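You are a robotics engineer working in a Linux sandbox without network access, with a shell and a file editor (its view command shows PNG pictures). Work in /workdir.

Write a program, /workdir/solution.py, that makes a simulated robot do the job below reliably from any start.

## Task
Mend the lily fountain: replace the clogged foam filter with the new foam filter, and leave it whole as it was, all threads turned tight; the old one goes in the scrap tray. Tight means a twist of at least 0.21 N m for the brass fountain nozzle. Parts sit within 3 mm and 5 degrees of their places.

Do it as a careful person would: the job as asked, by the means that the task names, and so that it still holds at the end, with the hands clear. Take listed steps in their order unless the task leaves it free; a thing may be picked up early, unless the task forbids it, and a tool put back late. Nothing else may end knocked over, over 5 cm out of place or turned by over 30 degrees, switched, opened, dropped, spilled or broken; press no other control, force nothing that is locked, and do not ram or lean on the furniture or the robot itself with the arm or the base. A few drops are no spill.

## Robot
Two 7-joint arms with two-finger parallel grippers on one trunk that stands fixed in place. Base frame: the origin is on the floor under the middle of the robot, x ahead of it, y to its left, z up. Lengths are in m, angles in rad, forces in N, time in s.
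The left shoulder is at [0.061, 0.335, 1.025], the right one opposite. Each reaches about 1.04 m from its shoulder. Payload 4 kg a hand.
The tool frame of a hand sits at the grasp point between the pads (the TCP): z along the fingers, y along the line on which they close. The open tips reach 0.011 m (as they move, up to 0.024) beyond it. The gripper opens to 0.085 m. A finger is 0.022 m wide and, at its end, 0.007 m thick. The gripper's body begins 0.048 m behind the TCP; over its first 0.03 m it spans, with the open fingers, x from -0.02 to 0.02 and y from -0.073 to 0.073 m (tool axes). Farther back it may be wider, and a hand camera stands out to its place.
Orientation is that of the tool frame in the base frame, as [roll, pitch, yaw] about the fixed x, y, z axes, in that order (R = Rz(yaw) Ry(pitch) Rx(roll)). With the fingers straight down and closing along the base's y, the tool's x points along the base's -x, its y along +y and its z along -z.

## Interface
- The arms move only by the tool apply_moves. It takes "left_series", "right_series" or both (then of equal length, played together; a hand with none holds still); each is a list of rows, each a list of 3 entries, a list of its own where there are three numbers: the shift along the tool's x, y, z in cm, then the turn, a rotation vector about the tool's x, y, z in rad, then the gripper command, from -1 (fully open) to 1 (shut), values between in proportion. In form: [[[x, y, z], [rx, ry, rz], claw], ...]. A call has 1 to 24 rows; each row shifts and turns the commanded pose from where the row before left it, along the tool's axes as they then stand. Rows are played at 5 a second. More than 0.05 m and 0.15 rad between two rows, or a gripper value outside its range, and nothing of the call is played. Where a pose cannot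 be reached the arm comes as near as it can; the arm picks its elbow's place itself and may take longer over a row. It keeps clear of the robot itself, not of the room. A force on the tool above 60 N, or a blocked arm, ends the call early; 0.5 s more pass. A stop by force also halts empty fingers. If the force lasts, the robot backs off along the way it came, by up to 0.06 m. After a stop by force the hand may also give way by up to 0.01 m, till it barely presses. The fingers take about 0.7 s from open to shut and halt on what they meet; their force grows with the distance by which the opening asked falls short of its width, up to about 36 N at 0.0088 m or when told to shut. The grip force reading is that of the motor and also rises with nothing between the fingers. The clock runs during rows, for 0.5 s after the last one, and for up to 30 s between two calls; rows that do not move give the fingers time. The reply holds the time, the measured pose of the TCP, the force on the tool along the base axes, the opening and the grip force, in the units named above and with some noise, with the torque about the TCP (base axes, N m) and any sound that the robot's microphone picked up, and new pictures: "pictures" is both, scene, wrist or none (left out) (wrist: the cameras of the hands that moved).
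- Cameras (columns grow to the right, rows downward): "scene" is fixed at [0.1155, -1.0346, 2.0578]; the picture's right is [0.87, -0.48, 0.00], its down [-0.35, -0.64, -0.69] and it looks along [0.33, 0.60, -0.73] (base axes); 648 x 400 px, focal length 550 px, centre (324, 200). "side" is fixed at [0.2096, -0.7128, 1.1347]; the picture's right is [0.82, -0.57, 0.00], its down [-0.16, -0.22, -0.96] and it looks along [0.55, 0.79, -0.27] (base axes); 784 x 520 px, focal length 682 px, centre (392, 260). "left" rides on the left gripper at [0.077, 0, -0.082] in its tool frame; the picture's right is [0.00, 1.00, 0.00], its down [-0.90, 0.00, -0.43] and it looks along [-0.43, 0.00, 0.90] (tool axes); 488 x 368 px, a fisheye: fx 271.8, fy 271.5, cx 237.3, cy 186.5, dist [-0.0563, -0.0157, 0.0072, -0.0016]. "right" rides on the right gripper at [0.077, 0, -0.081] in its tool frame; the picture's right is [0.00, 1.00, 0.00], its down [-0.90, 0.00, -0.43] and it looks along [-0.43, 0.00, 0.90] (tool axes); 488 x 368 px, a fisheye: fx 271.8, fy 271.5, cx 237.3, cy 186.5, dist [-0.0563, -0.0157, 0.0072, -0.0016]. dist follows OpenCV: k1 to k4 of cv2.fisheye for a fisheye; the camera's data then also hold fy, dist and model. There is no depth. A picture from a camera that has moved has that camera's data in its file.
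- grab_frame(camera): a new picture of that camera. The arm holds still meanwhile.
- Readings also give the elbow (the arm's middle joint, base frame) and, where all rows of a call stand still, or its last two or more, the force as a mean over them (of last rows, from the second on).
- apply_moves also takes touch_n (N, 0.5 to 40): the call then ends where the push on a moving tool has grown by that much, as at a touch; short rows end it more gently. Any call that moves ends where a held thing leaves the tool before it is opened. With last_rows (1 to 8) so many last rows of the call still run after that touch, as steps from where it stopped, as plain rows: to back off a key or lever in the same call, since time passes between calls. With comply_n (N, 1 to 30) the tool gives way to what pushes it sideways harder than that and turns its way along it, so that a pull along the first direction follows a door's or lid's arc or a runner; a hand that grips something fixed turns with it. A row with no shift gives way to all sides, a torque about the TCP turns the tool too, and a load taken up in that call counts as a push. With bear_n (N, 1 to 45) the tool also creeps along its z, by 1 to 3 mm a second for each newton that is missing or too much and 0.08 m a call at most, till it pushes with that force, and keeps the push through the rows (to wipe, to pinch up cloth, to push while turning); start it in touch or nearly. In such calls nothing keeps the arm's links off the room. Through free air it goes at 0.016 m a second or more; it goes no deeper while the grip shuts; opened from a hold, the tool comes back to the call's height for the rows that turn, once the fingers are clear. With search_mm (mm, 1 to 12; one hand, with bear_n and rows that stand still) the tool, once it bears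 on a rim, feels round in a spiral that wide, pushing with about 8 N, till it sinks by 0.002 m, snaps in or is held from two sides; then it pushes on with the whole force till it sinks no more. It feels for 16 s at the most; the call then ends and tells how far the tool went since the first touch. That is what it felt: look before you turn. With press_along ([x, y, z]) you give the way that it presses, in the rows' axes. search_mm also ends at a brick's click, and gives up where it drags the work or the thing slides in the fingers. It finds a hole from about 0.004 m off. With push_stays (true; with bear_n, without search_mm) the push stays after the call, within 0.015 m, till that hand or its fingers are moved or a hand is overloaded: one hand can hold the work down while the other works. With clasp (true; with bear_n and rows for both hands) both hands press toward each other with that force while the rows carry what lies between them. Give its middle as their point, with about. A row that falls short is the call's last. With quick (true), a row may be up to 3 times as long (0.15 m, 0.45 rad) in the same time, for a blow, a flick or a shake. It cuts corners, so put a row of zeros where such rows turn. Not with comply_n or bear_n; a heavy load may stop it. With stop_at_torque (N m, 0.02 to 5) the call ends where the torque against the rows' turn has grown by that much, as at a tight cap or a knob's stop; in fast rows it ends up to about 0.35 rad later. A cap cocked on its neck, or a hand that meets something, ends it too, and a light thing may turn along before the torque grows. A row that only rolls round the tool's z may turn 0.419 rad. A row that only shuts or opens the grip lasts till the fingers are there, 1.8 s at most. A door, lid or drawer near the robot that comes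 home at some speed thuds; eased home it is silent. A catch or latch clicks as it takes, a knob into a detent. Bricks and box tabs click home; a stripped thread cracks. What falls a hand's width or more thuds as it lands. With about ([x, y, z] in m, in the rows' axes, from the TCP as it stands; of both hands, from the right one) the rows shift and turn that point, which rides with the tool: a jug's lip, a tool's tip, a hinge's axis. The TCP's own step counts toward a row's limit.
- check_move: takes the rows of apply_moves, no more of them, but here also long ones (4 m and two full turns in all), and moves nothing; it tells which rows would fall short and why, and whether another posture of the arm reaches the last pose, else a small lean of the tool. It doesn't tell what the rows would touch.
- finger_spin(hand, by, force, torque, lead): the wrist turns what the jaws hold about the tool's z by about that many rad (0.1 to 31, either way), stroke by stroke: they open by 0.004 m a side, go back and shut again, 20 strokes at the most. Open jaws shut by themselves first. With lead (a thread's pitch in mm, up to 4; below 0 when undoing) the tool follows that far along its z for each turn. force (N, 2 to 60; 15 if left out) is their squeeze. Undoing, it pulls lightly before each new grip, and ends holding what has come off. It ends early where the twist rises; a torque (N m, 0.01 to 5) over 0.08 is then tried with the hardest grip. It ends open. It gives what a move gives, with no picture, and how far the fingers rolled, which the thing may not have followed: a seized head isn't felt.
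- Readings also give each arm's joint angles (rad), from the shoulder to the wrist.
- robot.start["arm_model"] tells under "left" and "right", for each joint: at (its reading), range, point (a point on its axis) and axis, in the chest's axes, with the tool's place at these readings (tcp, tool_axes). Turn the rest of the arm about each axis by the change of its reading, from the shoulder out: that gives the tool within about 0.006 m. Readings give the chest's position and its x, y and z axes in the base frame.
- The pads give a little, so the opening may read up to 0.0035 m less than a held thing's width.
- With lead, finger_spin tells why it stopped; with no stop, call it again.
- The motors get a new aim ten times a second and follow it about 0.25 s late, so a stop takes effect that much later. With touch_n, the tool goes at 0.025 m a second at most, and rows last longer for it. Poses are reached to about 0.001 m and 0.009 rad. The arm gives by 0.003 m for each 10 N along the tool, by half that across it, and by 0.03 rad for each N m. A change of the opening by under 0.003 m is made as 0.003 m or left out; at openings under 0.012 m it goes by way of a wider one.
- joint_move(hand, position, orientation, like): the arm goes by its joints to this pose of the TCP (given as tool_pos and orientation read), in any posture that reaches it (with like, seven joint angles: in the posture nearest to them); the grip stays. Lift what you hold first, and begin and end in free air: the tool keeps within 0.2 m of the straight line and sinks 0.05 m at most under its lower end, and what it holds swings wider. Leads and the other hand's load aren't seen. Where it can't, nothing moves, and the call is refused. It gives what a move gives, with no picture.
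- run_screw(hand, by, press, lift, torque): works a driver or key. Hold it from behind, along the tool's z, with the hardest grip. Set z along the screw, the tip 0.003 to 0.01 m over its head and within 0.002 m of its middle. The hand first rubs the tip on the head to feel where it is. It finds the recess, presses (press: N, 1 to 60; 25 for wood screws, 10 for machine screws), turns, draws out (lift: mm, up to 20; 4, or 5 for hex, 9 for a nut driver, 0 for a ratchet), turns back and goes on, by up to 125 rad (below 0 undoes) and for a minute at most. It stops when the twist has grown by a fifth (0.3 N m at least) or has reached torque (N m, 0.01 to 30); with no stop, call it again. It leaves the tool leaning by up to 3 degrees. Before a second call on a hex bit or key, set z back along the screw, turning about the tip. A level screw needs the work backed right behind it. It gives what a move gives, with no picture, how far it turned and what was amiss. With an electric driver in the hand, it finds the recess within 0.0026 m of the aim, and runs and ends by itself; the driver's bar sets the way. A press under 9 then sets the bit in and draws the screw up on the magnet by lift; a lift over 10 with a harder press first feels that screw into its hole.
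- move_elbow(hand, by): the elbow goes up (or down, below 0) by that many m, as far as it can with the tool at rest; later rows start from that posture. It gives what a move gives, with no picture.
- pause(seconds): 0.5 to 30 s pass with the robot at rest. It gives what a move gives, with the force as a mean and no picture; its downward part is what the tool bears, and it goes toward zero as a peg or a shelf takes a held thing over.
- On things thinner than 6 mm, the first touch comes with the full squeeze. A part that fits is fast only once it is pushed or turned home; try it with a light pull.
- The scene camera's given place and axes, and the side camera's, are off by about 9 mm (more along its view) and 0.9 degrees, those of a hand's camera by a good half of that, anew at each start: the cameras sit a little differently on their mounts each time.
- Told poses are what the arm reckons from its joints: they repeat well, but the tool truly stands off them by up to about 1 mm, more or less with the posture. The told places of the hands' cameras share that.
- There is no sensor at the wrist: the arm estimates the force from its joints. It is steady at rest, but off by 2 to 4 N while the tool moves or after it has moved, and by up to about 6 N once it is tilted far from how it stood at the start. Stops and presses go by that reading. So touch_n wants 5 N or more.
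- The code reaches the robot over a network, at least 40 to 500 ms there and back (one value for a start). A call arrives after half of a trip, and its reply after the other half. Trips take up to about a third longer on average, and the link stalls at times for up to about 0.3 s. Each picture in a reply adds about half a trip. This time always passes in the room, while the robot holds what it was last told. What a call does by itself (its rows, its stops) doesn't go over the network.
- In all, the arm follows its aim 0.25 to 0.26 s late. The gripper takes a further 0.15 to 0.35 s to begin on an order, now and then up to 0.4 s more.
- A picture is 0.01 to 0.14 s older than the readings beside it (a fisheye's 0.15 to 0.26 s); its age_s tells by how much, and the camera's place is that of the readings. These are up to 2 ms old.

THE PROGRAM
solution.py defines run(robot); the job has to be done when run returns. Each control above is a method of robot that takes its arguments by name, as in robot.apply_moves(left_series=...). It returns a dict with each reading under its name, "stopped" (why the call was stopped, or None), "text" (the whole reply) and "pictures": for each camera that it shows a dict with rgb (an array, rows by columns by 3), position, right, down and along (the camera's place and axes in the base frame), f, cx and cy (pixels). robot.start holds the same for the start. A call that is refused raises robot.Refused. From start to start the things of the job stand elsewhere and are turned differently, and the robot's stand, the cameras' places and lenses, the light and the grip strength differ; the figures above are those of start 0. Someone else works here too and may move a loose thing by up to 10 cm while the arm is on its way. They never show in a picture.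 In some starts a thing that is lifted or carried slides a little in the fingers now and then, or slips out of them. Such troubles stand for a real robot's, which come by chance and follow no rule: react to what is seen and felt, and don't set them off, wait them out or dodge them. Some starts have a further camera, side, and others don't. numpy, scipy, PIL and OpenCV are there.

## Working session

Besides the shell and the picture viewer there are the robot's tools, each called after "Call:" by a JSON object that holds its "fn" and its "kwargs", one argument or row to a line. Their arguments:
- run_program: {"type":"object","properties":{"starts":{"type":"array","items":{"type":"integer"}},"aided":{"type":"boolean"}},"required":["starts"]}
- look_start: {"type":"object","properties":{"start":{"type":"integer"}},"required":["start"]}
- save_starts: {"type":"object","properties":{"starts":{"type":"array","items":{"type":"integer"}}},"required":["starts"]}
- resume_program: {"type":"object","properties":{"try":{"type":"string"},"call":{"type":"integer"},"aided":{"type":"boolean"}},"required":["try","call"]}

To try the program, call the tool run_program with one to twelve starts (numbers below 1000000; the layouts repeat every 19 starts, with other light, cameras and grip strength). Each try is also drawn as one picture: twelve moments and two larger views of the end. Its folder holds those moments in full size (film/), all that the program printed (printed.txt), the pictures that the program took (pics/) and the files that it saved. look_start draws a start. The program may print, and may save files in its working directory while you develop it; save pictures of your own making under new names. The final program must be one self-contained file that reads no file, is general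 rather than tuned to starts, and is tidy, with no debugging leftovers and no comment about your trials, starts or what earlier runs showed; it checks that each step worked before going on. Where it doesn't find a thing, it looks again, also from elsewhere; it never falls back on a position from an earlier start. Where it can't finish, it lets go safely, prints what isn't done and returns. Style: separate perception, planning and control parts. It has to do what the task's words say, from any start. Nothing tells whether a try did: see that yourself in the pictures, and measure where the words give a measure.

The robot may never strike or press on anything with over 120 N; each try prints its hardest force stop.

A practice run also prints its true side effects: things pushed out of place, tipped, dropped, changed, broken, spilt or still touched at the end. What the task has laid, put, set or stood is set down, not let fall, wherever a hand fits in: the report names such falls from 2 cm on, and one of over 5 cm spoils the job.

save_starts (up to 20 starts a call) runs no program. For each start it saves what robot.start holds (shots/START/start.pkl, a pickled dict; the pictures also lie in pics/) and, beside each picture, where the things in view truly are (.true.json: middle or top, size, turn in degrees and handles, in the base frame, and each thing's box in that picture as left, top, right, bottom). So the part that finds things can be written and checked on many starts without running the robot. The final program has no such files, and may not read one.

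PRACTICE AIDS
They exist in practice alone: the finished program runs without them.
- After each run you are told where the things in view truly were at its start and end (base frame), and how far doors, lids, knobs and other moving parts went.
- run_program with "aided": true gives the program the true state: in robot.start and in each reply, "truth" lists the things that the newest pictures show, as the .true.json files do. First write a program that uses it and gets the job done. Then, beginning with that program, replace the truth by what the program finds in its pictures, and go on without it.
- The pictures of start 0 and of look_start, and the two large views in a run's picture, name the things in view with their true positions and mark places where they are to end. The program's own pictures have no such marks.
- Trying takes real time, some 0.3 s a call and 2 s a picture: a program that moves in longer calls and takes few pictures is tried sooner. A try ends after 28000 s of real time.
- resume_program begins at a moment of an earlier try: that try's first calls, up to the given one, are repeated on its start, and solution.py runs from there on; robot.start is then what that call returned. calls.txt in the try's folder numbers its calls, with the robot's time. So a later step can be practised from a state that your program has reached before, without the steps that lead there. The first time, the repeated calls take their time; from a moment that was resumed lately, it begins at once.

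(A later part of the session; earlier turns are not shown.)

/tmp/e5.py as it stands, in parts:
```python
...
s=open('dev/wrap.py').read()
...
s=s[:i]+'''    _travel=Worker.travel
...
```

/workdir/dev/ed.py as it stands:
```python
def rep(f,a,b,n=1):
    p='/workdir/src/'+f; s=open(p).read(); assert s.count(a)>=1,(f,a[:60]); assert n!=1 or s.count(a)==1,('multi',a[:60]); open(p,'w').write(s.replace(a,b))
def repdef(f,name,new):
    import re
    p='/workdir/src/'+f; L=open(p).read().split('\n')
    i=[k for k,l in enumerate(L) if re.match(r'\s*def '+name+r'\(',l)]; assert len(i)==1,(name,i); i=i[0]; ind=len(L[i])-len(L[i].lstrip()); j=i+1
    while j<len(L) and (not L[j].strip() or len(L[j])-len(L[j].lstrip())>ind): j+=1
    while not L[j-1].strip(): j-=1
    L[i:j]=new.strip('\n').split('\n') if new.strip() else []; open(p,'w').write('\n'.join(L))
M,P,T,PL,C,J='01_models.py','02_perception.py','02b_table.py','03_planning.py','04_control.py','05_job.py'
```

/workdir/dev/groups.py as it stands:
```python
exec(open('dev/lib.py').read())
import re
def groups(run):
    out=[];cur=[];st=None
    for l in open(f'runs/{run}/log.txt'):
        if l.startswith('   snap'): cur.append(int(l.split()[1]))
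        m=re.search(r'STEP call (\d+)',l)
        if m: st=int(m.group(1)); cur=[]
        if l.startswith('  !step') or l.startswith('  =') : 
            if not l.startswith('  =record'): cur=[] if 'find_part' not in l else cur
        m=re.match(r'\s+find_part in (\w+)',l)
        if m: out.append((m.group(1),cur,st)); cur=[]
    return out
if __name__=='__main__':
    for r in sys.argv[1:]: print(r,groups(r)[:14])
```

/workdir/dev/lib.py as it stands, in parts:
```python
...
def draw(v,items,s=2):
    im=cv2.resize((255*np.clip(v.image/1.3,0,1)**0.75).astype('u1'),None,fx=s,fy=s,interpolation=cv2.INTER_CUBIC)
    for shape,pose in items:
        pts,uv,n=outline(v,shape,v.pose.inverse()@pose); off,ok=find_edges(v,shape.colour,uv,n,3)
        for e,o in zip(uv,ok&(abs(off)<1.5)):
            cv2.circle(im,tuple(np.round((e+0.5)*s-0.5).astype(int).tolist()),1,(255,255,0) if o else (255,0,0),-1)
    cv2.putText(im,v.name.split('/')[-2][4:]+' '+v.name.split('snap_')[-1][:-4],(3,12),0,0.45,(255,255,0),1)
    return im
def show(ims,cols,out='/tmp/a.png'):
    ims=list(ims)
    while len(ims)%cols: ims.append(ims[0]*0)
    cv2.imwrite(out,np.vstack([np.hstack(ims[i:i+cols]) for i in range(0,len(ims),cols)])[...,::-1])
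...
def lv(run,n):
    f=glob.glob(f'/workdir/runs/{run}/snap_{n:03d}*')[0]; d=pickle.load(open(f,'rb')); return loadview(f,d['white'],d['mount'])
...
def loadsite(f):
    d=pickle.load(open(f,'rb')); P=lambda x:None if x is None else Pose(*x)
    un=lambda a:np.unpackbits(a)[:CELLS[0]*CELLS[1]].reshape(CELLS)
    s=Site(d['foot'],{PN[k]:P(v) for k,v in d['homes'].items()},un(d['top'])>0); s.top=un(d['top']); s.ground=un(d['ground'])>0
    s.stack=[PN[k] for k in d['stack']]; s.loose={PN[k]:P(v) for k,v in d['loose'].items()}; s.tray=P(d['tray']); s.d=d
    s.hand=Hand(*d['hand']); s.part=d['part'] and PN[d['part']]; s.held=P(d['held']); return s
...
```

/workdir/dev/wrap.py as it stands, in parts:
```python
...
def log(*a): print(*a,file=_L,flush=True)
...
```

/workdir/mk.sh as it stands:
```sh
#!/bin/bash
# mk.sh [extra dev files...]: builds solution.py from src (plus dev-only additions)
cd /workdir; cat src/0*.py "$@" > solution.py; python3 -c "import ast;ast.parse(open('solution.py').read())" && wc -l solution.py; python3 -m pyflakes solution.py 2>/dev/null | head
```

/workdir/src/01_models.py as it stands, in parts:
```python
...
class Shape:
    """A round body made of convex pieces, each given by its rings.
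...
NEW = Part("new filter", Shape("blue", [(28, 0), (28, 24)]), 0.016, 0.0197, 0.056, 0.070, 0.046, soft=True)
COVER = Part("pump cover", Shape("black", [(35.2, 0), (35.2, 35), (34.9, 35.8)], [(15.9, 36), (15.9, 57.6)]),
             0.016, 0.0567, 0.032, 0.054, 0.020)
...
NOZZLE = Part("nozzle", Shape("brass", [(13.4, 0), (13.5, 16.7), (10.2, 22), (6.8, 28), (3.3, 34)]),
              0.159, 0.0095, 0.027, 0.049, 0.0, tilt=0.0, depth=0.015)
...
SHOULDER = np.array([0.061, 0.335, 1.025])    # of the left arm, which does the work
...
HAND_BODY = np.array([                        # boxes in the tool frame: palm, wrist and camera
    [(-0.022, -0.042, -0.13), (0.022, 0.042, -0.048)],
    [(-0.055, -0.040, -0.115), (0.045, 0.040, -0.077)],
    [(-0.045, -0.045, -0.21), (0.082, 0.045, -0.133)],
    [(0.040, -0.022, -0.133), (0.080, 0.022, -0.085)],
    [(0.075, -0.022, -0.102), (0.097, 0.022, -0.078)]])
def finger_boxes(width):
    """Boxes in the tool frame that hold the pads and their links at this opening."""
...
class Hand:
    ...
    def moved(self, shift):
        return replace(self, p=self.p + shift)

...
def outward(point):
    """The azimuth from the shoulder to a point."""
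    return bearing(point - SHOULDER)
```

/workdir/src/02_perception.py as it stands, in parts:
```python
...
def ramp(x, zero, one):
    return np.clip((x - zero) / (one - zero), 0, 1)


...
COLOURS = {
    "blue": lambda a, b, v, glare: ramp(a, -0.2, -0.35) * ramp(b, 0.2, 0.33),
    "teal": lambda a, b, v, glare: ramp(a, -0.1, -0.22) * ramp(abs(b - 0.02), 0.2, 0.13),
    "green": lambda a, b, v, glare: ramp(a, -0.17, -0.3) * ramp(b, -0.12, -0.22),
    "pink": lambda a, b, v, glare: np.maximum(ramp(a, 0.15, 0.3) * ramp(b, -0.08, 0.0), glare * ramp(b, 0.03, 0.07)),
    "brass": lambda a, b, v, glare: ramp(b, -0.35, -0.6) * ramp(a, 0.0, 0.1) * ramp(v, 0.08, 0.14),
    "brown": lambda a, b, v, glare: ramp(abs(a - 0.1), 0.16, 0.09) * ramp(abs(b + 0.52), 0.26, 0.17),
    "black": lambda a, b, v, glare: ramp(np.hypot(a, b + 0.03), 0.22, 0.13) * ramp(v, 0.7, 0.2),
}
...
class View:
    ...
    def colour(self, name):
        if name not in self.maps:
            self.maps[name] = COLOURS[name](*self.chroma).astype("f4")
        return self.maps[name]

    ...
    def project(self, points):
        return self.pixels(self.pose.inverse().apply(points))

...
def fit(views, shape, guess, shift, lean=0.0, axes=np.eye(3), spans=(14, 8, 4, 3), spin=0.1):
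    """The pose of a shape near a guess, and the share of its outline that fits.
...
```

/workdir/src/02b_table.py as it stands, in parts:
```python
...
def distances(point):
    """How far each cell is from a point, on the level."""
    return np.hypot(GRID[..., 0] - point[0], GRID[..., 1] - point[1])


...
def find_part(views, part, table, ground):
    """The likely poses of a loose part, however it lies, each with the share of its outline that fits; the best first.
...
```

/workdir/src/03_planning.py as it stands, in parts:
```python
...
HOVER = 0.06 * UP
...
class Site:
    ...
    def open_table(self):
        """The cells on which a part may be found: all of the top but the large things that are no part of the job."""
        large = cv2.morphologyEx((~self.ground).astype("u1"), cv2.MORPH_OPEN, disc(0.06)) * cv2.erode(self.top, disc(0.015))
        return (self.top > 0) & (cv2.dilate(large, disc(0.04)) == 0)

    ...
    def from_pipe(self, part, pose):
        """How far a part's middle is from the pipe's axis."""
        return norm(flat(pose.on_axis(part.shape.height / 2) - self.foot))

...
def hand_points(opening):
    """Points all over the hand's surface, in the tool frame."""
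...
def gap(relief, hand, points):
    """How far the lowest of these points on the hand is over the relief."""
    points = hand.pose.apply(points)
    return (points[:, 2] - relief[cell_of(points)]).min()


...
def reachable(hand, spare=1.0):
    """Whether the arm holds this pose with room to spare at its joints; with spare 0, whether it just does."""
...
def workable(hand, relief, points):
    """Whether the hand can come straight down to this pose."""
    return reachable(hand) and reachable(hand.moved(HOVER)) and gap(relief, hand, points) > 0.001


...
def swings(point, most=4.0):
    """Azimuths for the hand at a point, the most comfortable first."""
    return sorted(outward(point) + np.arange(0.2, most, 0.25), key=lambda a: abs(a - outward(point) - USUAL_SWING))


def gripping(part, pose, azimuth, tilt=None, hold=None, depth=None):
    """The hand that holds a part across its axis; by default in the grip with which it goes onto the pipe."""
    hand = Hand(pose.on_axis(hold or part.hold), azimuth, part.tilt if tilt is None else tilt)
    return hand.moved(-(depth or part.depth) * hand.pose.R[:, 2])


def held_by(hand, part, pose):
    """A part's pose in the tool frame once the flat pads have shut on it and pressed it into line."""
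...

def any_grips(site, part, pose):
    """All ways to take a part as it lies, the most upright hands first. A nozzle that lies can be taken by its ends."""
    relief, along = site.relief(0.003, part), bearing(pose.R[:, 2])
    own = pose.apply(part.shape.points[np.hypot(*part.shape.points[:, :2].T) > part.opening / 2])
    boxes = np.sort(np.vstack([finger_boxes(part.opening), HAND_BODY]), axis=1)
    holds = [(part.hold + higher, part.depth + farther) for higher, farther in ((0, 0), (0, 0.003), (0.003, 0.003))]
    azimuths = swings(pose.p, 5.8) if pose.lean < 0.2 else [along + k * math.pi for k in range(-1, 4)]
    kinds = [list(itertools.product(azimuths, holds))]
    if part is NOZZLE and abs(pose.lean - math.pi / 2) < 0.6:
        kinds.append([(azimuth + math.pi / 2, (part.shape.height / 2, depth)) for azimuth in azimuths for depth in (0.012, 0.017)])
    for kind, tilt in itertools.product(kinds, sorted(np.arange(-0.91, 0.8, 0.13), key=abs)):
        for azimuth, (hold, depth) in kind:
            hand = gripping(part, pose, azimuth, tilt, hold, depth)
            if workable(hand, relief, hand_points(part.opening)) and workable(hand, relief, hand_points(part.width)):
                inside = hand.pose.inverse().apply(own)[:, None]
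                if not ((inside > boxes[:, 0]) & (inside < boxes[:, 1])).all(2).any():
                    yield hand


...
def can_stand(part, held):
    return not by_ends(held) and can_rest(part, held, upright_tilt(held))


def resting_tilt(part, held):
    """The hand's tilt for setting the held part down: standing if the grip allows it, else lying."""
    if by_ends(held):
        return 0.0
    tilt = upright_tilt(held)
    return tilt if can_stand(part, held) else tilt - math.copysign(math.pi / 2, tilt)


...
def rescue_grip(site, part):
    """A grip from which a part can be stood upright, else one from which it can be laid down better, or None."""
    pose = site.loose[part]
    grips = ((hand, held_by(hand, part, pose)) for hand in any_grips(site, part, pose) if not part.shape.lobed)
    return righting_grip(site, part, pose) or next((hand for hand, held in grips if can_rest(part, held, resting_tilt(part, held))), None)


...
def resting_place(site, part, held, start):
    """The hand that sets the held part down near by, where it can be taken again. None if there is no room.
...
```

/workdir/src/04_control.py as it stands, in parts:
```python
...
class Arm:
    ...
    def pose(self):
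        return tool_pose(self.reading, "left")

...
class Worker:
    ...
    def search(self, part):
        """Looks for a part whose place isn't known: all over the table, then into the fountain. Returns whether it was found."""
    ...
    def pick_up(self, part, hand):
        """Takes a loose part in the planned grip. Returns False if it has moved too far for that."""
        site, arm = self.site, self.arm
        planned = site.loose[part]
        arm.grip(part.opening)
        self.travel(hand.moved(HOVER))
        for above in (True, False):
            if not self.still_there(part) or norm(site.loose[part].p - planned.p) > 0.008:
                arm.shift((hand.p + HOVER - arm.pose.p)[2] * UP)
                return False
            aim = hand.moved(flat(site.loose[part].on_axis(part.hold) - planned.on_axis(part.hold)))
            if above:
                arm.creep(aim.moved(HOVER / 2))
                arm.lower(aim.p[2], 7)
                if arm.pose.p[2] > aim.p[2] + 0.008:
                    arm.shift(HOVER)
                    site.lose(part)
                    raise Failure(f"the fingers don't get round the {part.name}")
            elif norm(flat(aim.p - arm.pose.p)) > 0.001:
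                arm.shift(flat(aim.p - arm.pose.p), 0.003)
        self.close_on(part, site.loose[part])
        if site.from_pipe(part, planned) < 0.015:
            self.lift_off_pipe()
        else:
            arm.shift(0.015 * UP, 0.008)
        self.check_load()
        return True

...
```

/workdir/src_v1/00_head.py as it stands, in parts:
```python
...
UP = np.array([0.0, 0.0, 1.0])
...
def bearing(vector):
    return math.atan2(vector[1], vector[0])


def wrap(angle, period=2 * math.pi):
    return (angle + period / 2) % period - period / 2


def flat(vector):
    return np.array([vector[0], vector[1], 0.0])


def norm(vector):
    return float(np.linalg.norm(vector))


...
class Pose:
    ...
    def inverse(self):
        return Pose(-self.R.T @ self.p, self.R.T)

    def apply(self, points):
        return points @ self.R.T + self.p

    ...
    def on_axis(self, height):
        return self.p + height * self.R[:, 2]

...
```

View /tmp/a.png

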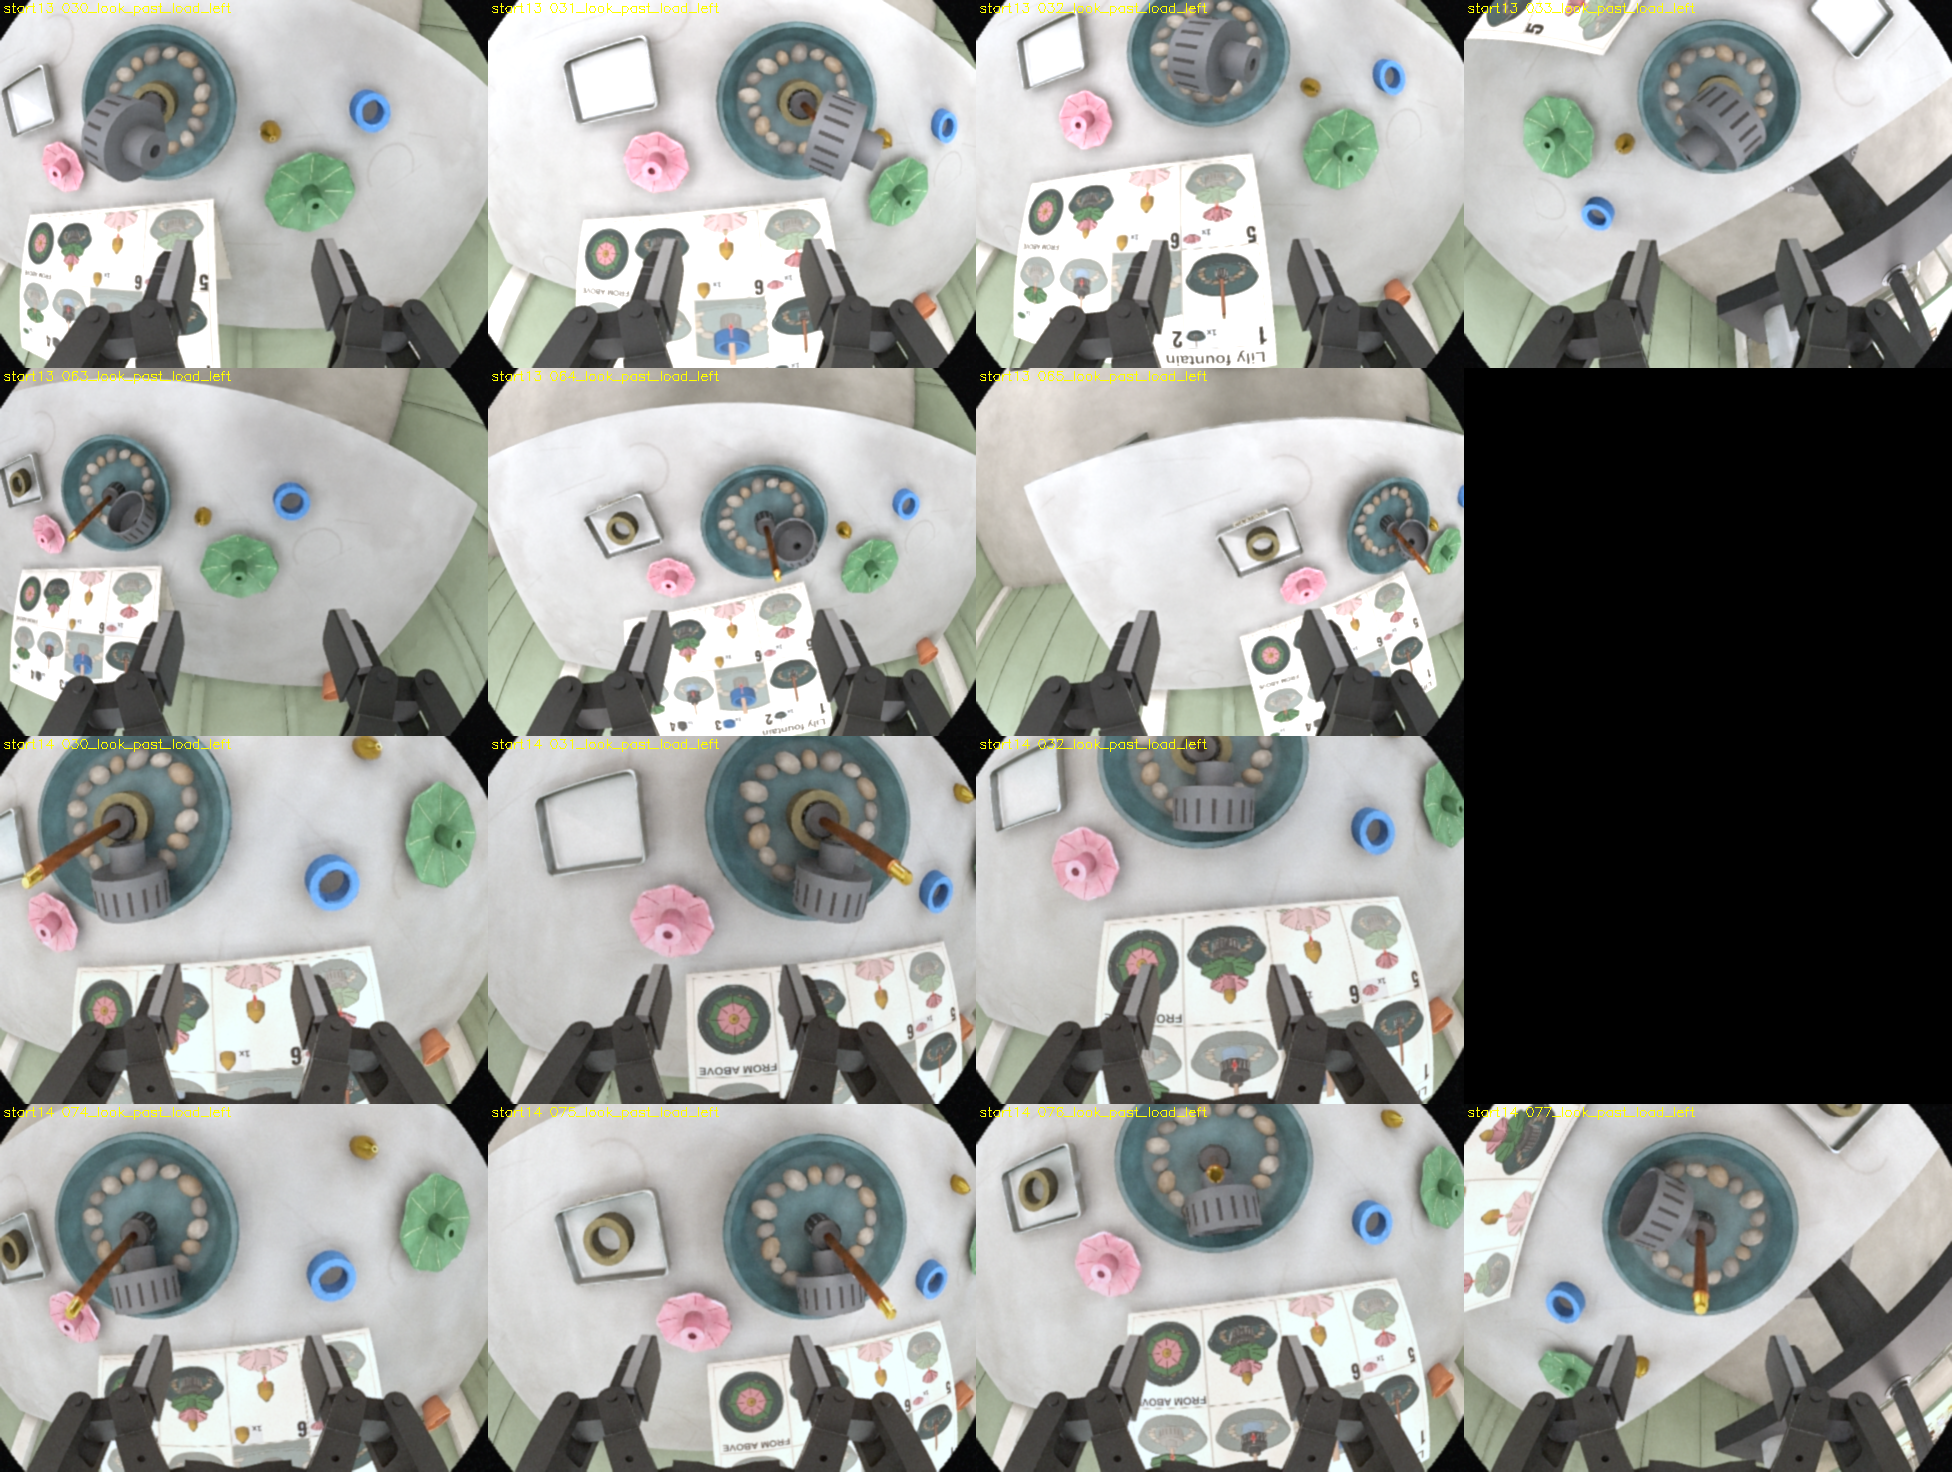

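```bash
cd /workdir; cat > dev/cov.py <<'E'
exec(open('dev/groups.py').read().split("if __name__")[0])
MAPS={'old':COLOURS['black'],
 'n1':lambda a,b,v,g: ramp(np.hypot(a,b),0.2,0.12)*np.interp(v,(0.2,0.58,0.78),(1,0.6,0)),
 'n2':lambda a,b,v,g: ramp(np.hypot(a,b-0.02),0.18,0.10)*np.interp(v,(0.2,0.58,0.78),(1,0.6,0)),
 'n3':lambda a,b,v,g: ramp(np.hypot(a,b),0.22,0.13)*np.interp(v,(0.2,0.62,0.85),(1,0.6,0))}
def job(args):
    name,run,gi=args; COLOURS['black']=MAPS[name]
    kind,ids,st=groups(run)[gi]; s=loadsite(f'runs/{run}/state_{st:03d}.pkl'); views=[lv(run,n) for n in ids]
    t=next((v.truth[COVER] for v in views[::-1] if COVER in v.truth),None)
    g=s.open_table() if kind=='search' else s.open_table()&(distances(np.array(t['centre']))<0.07)
    f=find_part(views,COVER,s.table,g)
    if not f: return 'none'
    p,u=f[0]; return '%4.1f %3.0f/%3.0f %.2f'%(1000*norm(p.on_axis(COVER.shape.height/2)-t['centre']),math.degrees(p.lean),t['tilt'],u)
if __name__=='__main__':
    from multiprocessing import Pool
    G=[('018_start13',i) for i in (1,2,4,5,6,7,9)]+[('018_start14',i) for i in (1,2,4,5,7,9,12)]
    names=sys.argv[1:]
    with Pool(2) as P_:
        R=P_.map(job,[(n,r,i) for r,i in G for n in names])
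    for k,(r,i) in enumerate(G): print(r[4:],i,groups(r)[i][0][:4],' | '.join(R[k*len(names):(k+1)*len(names)]))
E
export OMP_NUM_THREADS=1; time python3 dev/cov.py old n1 n2 n3
```

```text
start13 1 sear  2.5  65/ 61 0.49 |  3.3  77/ 61 0.52 |  3.6  77/ 61 0.53 |  1.2  61/ 61 0.74
start13 2 insp  3.8   6/ 61 0.26 |  1.2  61/ 61 0.59 |  1.4  61/ 61 0.61 |  1.3  61/ 61 0.62
start13 4 sear  3.2   1/ 61 0.21 | 14.7  84/ 61 0.22 |  3.8   5/ 61 0.23 |  7.4  80/ 61 0.24
start13 5 insp 15.3  83/ 61 0.19 |  1.6  61/ 61 0.64 |  1.5  61/ 61 0.65 |  1.6  62/ 61 0.65
start13 6 sear 19.8  60/125 0.69 | 14.4   5/125 0.71 | 14.6   5/125 0.73 | 14.7   4/125 0.68
start13 7 insp 18.2  57/125 0.59 | 21.2  54/125 0.60 | 21.2  54/125 0.61 | 21.4  54/125 0.60
start13 9 insp 17.9  59/125 0.52 | 18.7  59/125 0.56 | 18.8  59/125 0.57 | 21.0  55/125 0.57
start14 1 sear  2.3  92/ 93 0.53 |  1.6  92/ 93 0.70 |  1.7  92/ 93 0.69 |  1.7  92/ 93 0.70
start14 2 insp 18.8  91/ 93 0.30 |  0.7  93/ 93 0.67 |  0.6  93/ 93 0.71 |  0.8  93/ 93 0.67
start14 4 sear 27.0  86/ 93 0.21 |  0.9  93/ 93 0.64 |  0.8  93/ 93 0.71 |  0.8  93/ 93 0.62
start14 5 insp 25.5  79/ 93 0.21 |  0.9  93/ 93 0.72 |  0.8  93/ 93 0.77 |  0.8  93/ 93 0.68
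start14 7 sear 134.4  80/114 0.34 |  3.0 113/114 0.51 |  1.3 113/114 0.51 |  1.4 113/114 0.48
start14 9 sear 30.1   8/114 0.17 |  7.2  77/114 0.27 |  1.0 114/114 0.64 |  1.1 115/114 0.56
start14 12 sear 36.8  13/114 0.19 |  6.3  78/114 0.24 |  0.8 114/114 0.63 |  0.9 114/114 0.54
real	0m45.266s
user	1m19.378s
sys	0m0.506s
```

```bash
cd /workdir; export OMP_NUM_THREADS=1; python3 dev/glare.py cover; python3 - <<'E'
exec(open('dev/ed.py').read())
rep(P,'''"black": lambda a, b, v, glare: ramp(np.hypot(a, b + 0.03), 0.22, 0.13) * ramp(v, 0.7, 0.2),''','''"grey": lambda a, b, v, glare: ramp(np.hypot(a, b - 0.01), 0.19, 0.11) * np.interp(v, (0.2, 0.58, 0.78), (1, 0.6, 0)),''')
rep(M,'Shape("black"','Shape("grey"')
E
sed -i "s/'black'/'grey'/g" dev/cov.py; python3 dev/glare.py cover; python3 dev/cov.py old
```

```text
pump cover new None 47 sup min/med 0.36 0.77 err med/max 0.0 0.1 yaw 0.0
pump cover new 230 47 sup min/med 0.37 0.78 err med/max 0.0 0.1 yaw 0.0
pump cover new 250 47 sup min/med 0.36 0.78 err med/max 0.0 0.1 yaw 0.0
pump cover new 275 47 sup min/med 0.26 0.77 err med/max 0.0 0.3 yaw 0.0
pump cover new None 47 sup min/med 0.46 0.81 err med/max 0.0 0.0 yaw 0.0
pump cover new 230 47 sup min/med 0.47 0.79 err med/max 0.0 0.1 yaw 0.0
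pump cover new 250 47 sup min/med 0.46 0.78 err med/max 0.0 0.2 yaw 0.0
pump cover new 275 47 sup min/med 0.43 0.79 err med/max 0.0 0.3 yaw 0.0
start13 1 sear  2.9  70/ 61 0.55
start13 2 insp  1.3  61/ 61 0.60
start13 4 sear  5.6   8/ 61 0.18
start13 5 insp  1.6  61/ 61 0.64
start13 6 sear 14.2   6/125 0.69
start13 7 insp 21.1  55/125 0.60
start13 9 insp 18.6  59/125 0.56
start14 1 sear  1.7  92/ 93 0.70
start14 2 insp  0.6  93/ 93 0.69
start14 4 sear  0.8  93/ 93 0.68
start14 5 insp  0.9  93/ 93 0.73
start14 7 sear  1.5 113/114 0.49
start14 9 sear  1.0 114/114 0.60
start14 12 sear  0.8 114/114 0.59
```

```bash
cd /workdir; export OMP_NUM_THREADS=1; cat > /tmp/c.py <<'E'
exec(open('dev/lib.py').read())
import re,os
for run in sorted(os.listdir('runs')):
    if run[:3] not in('014','015') or not os.path.exists(f'runs/{run}/log.txt'): continue
    st=last=None; done=False
    for l in open(f'runs/{run}/log.txt'):
        if l.startswith('   snap'): last=int(l.split()[1])
        m=re.search(r'STEP call (\d+)',l)
        if m: st=int(m.group(1))
        if l.startswith('  =still_there pump cover') and not done:
            done=True; s=loadsite(f'runs/{run}/state_{st:03d}.pkl'); v=lv(run,last); p=s.loose[COVER]
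            m=np.zeros(v.hidden.shape,'u1'); cv2.fillConvexPoly(m,cv2.convexHull(np.round(v.project(p.apply(COVER.shape.pieces[0]))).astype('i4')),1); m=(cv2.erode(m,np.ones((7,7)))>0)&~v.hidden
            a,b,vv,_=v.chroma; q,u=fit([v],COVER.shape,p,(0.01,0.01,0))
            print(run,'white',v.white,'a %.2f b %.2f v'%(np.median(a[m]),np.median(b[m])),np.round(np.percentile(vv[m],[10,50,90])*100),'map %.2f sup %.2f'%(np.median(v.colour('grey')[m]),u))
E
python3 /tmp/c.py
```

```text
014_start0 white [197. 188. 166.] a -0.02 b 0.02 v [20. 31. 46.] map 0.89 sup 0.89
014_start10 white [151. 142. 127.] a -0.03 b 0.04 v [25. 37. 50.] map 0.83 sup 0.56
014_start12 white [201. 191. 185.] a -0.02 b 0.03 v [26. 37. 50.] map 0.83 sup 0.97
014_start17 white [164. 153. 133.] a -0.00 b 0.03 v [29. 39. 48.] map 0.80 sup 1.00
014_start3 white [140. 129. 116.] a -0.02 b 0.02 v [19. 35. 48.] map 0.84 sup 0.75
014_start7 white [153. 151. 139.] a -0.03 b 0.03 v [19. 26. 38.] map 0.93 sup 0.73
015_start101 white [229. 221. 205.] a -0.03 b 0.02 v [23. 34. 51.] map 0.85 sup 0.90
015_start103 white [185. 177. 167.] a -0.01 b 0.04 v [20. 35. 50.] map 0.84 sup 0.93
015_start104 white [251. 241. 221.] a -0.02 b 0.03 v [26. 36. 48.] map 0.83 sup 0.99
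015_start108 white [139. 131. 119.] a -0.04 b 0.05 v [25. 39. 55.] map 0.80 sup 0.87
015_start109 white [209. 200. 185.] a -0.02 b 0.01 v [24. 32. 43.] map 0.88 sup 0.81
015_start110 white [160. 147. 131.] a -0.01 b 0.03 v [27. 36. 41.] map 0.84 sup 0.85
015_start111 white [199. 182. 161.] a -0.00 b 0.00 v [23. 33. 45.] map 0.87 sup 0.94
015_start113 white [162. 159. 156.] a -0.03 b 0.04 v [16. 36. 48.] map 0.83 sup 0.65
015_start96 white [213. 201. 177.] a -0.01 b 0.02 v [20. 33. 45.] map 0.86 sup 0.75
015_start97 white [189. 174. 152.] a -0.01 b 0.02 v [30. 40. 54.] map 0.79 sup 0.80
015_start99 white [205. 208. 185.] a -0.02 b 0.01 v [23. 31. 42.] map 0.88 sup 0.65
```

```bash
cd /workdir; export OMP_NUM_THREADS=1; python3 - <<'E'
exec(open('dev/ed.py').read())
rep(P,'ramp(np.hypot(a, b - 0.01), 0.19, 0.11)','ramp(np.hypot(a + 0.02, b - 0.02), 0.18, 0.1)')
rep(C,'if site.from_pipe(part, planned) < 0.015:','if site.from_pipe(part, planned) < part.shape.radius:')
E
cat > /tmp/v.py <<'E'
exec(open('dev/groups.py').read().split("if __name__")[0])
g=groups('018_start1'); print(g[:4]); s=loadsite('runs/018_start1/state_095.pkl'); p=s.loose[NOZZLE]
print(s.tray.inverse().apply(p.p)*1000, s.tray.R.T@p.R[:,2], bearing(p.R[:,2]), outward(p.p))
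ims=[]
for n in g[2][1]:
    v=lv('018_start1',n); im=draw(v,[(NOZZLE.shape,p)],3); u=(v.project(p.p)*3).astype(int); im=cv2.copyMakeBorder(im,200,200,200,200,0); ims.append(im[u[1]:u[1]+400,u[0]:u[0]+400])
show(ims,4)
E
python3 /tmp/v.py
```

```text
[('survey', [], None), ('search', [12, 13, 14], 69), ('inspect', [15, 16, 17, 18], 69), ('search', [22, 23, 24], 104)]
[-32.3  56.9  21.2] [-0.3  0.8 -0.6] -2.9855857149252847 -0.726393408501935
```

View /tmp/a.png

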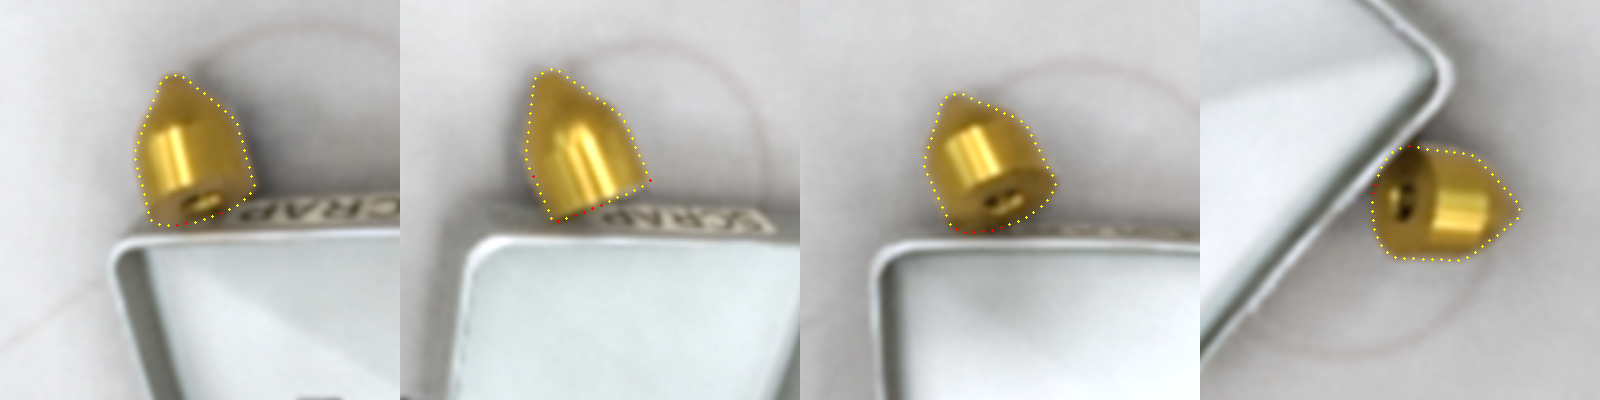

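```bash
cd /workdir; export OMP_NUM_THREADS=1; python3 - <<'E'
exec(open('dev/ed.py').read())
repdef(PL,'any_grips','''
def grip_kinds(part, pose):
    """Lists of (azimuth, hold, depth) for a part as it lies, the best kind first.

    It is taken square across its axis, a nozzle also by its ends, or askew, which the pads then press into line.
    """
    holds = [(part.hold + higher, part.depth + farther) for higher, farther in ((0, 0), (0, 0.003), (0.003, 0.003))]
    if pose.lean < 0.2:
        return [[(azimuth, *hold) for azimuth in swings(pose.p, 5.8) for hold in holds]]
    azimuths = bearing(pose.R[:, 2]) + math.pi * np.arange(-1, 4)
    square, askew = ([(azimuth + skew, *hold) for azimuth in azimuths for skew in skews for hold in holds]
                     for skews in ([0.0], [-0.2, 0.2, -0.4, 0.4]))
    if part is not NOZZLE or abs(pose.lean - math.pi / 2) > 0.6:
        return [square, askew]
    ends = [(azimuth + math.pi / 2, part.shape.height / 2, depth) for azimuth in azimuths for depth in (0.012, 0.017)]
    return [square, ends, askew]


def any_grips(site, part, pose):
    """All ways to take a part as it lies; of each kind the most upright hands first."""
    relief = site.relief(0.003, part)
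    own = pose.apply(part.shape.points[np.hypot(*part.shape.points[:, :2].T) > part.opening / 2])
    boxes = np.sort(np.vstack([finger_boxes(part.opening), HAND_BODY]), axis=1)
    for kind, tilt in itertools.product(grip_kinds(part, pose), sorted(np.arange(-0.91, 0.8, 0.13), key=abs)):
        for azimuth, hold, depth in kind:
            hand = gripping(part, pose, azimuth, tilt, hold, depth)
            if workable(hand, relief, hand_points(part.opening)) and workable(hand, relief, hand_points(part.width)):
                inside = hand.pose.inverse().apply(own)[:, None]
                if not ((inside > boxes[:, 0]) & (inside < boxes[:, 1])).all(2).any():
                    yield hand
''')
E
cat > /tmp/v.py <<'E'
exec(open('dev/groups.py').read().split("if __name__")[0])
def tell(s,part):
    t=time.time(); p=s.loose[part]; h=rescue_grip(s,part)
    if h is None: print(part.name,'none',len(list(any_grips(s,part,p))),time.time()-t); return
    held=held_by(h,part,p); print(part.name,'az-along %.2f tilt %.2f'%(wrap(h.azimuth-bearing(p.R[:,2])),h.tilt),'stand',can_stand(part,held),'rest tilt %.2f'%resting_tilt(part,held),'%.1fs'%(time.time()-t),end=' ')
    del s.loose[part]; r=resting_place(s,part,held,h.moved(0.015*UP)); print(r and (r.p*1000,round(r.tilt,2)),'%.1fs'%(time.time()-t))
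tell(loadsite('runs/018_start1/state_095.pkl'),NOZZLE)
for run,gi in (('018_start13',2),('018_start14',2),('018_start14',12)):
    kind,ids,st=groups(run)[gi]; s=loadsite(f'runs/{run}/state_{st:03d}.pkl'); views=[lv(run,n) for n in ids]
    s.loose[COVER]=find_part(views,COVER,s.table,s.open_table())[0][0]; s.stack=[p for p in s.stack if p is not COVER]; print(run,s.loose[COVER].lean,s.from_pipe(COVER,s.loose[COVER])); tell(s,COVER)
E
python3 /tmp/v.py
```

```text
nozzle az-along 2.74 tilt 0.00 stand False rest tilt -0.64 0.2s (array([533.1, 388. , 767.5]), -0.64) 0.7s
018_start13 1.0667540520395475 0.01491938815575701
pump cover az-along 0.00 tilt -0.13 stand True rest tilt 0.94 0.0s (array([615.8, 515.9, 800.9]), 0.94) 0.3s
018_start14 1.6171996544713616 0.04687471897525357
pump cover none 0 0.2730541229248047
018_start14 1.9874095119572504 0.04140472480730308
pump cover none 0 0.2855393886566162
```

```bash
cd /workdir; export OMP_NUM_THREADS=1; cat > /tmp/v.py <<'E'
exec(open('dev/groups.py').read().split("if __name__")[0])
for run,gi in (('018_start14',2),('018_start14',12)):
    kind,ids,st=groups(run)[gi]; s=loadsite(f'runs/{run}/state_{st:03d}.pkl'); views=[lv(run,n) for n in ids]
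    pose=s.loose[COVER]=find_part(views,COVER,s.table,s.open_table())[0][0]; part=COVER
    print([p.name for p in s.stack],'along-out %.2f'%wrap(bearing(pose.R[:,2])-outward(pose.p)),'neck',(pose.on_axis(part.hold)-s.foot)*1000, 'dist',norm(flat(pose.p-SHOULDER)))
    relief=s.relief(0.003,part)
    own = pose.apply(part.shape.points[np.hypot(*part.shape.points[:, :2].T) > part.opening / 2])
    boxes = np.sort(np.vstack([finger_boxes(part.opening), HAND_BODY]), axis=1)
    for k in (0,1,2):
      az=bearing(pose.R[:,2])+k*math.pi
      if not -0.2<az-outward(pose.p)<6.2: continue
      row=[]
      for tilt in np.arange(-0.91,0.8,0.13):
        h=gripping(part,pose,az,tilt,0.0567-0.005,0.0103); inside = h.pose.inverse().apply(own)[:, None]
        row.append('%.1f:%s%s%+.0f/%+.0f'%(tilt,'R' if reachable(h) and reachable(h.moved(HOVER)) else '-','o' if ((inside > boxes[:, 0]) & (inside < boxes[:, 1])).all(2).any() else '.',1000*gap(relief,h,hand_points(part.opening)),1000*gap(relief,h,hand_points(part.width))))
      print(' swing %.1f'%(az-outward(pose.p)),*row)
E
python3 /tmp/v.py
```

```text
['clogged filter'] along-out -2.72 neck [17.7 11.8 56.8] dist 0.655839324461032
 swing 3.6 -0.9:R.-76/-112 -0.8:R.-78/-109 -0.7:R.-75/-106 -0.5:R.-76/-104 -0.4:R.-76/-95 -0.3:R.-72/-85 -0.1:R.-70/-74 0.0:R.-67/-71 0.1:R.-24/-24 0.3:Ro-18/-18 0.4:-o-52/-52 0.5:-o-102/-102 0.7:-o-129/-129 0.8:-o-181/-181
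[] along-out -2.59 neck [15.8  1.4 44.2] dist 0.6511875473921092
 swing 0.6 -0.9:-o-141/-141 -0.8:-o-115/-115 -0.7:-o-76/-76 -0.5:-o-11/-11 -0.4:-o-12/-12 -0.3:Ro-29/-29 -0.1:Ro-64/-64 0.0:Ro-66/-66 0.1:Ro-69/-69 0.3:R.-72/-72 0.4:R.-73/-73 0.5:R.-72/-72 0.7:R.-70/-70 0.8:R.-68/-68
 swing 3.7 -0.9:R.-11/-11 -0.8:R.-68/-68 -0.7:R.-70/-70 -0.5:R.-72/-72 -0.4:R.-73/-73 -0.3:R.-72/-72 -0.1:Ro-69/-69 0.0:Ro-66/-66 0.1:Ro-64/-64 0.3:Ro-28/-28 0.4:-o-55/-55 0.5:-o-105/-105 0.7:-o-139/-139 0.8:-o-164/-164
```

```bash
cd /workdir; cp dev/drops.json dev/drops_old.json; echo '{}' > dev/drops.json; ./mk.sh dev/wrap.py; df -h /workdir | tail -1
```

```text
1839 solution.py
/dev/vda        252G  5.4G   76G   7% /
```

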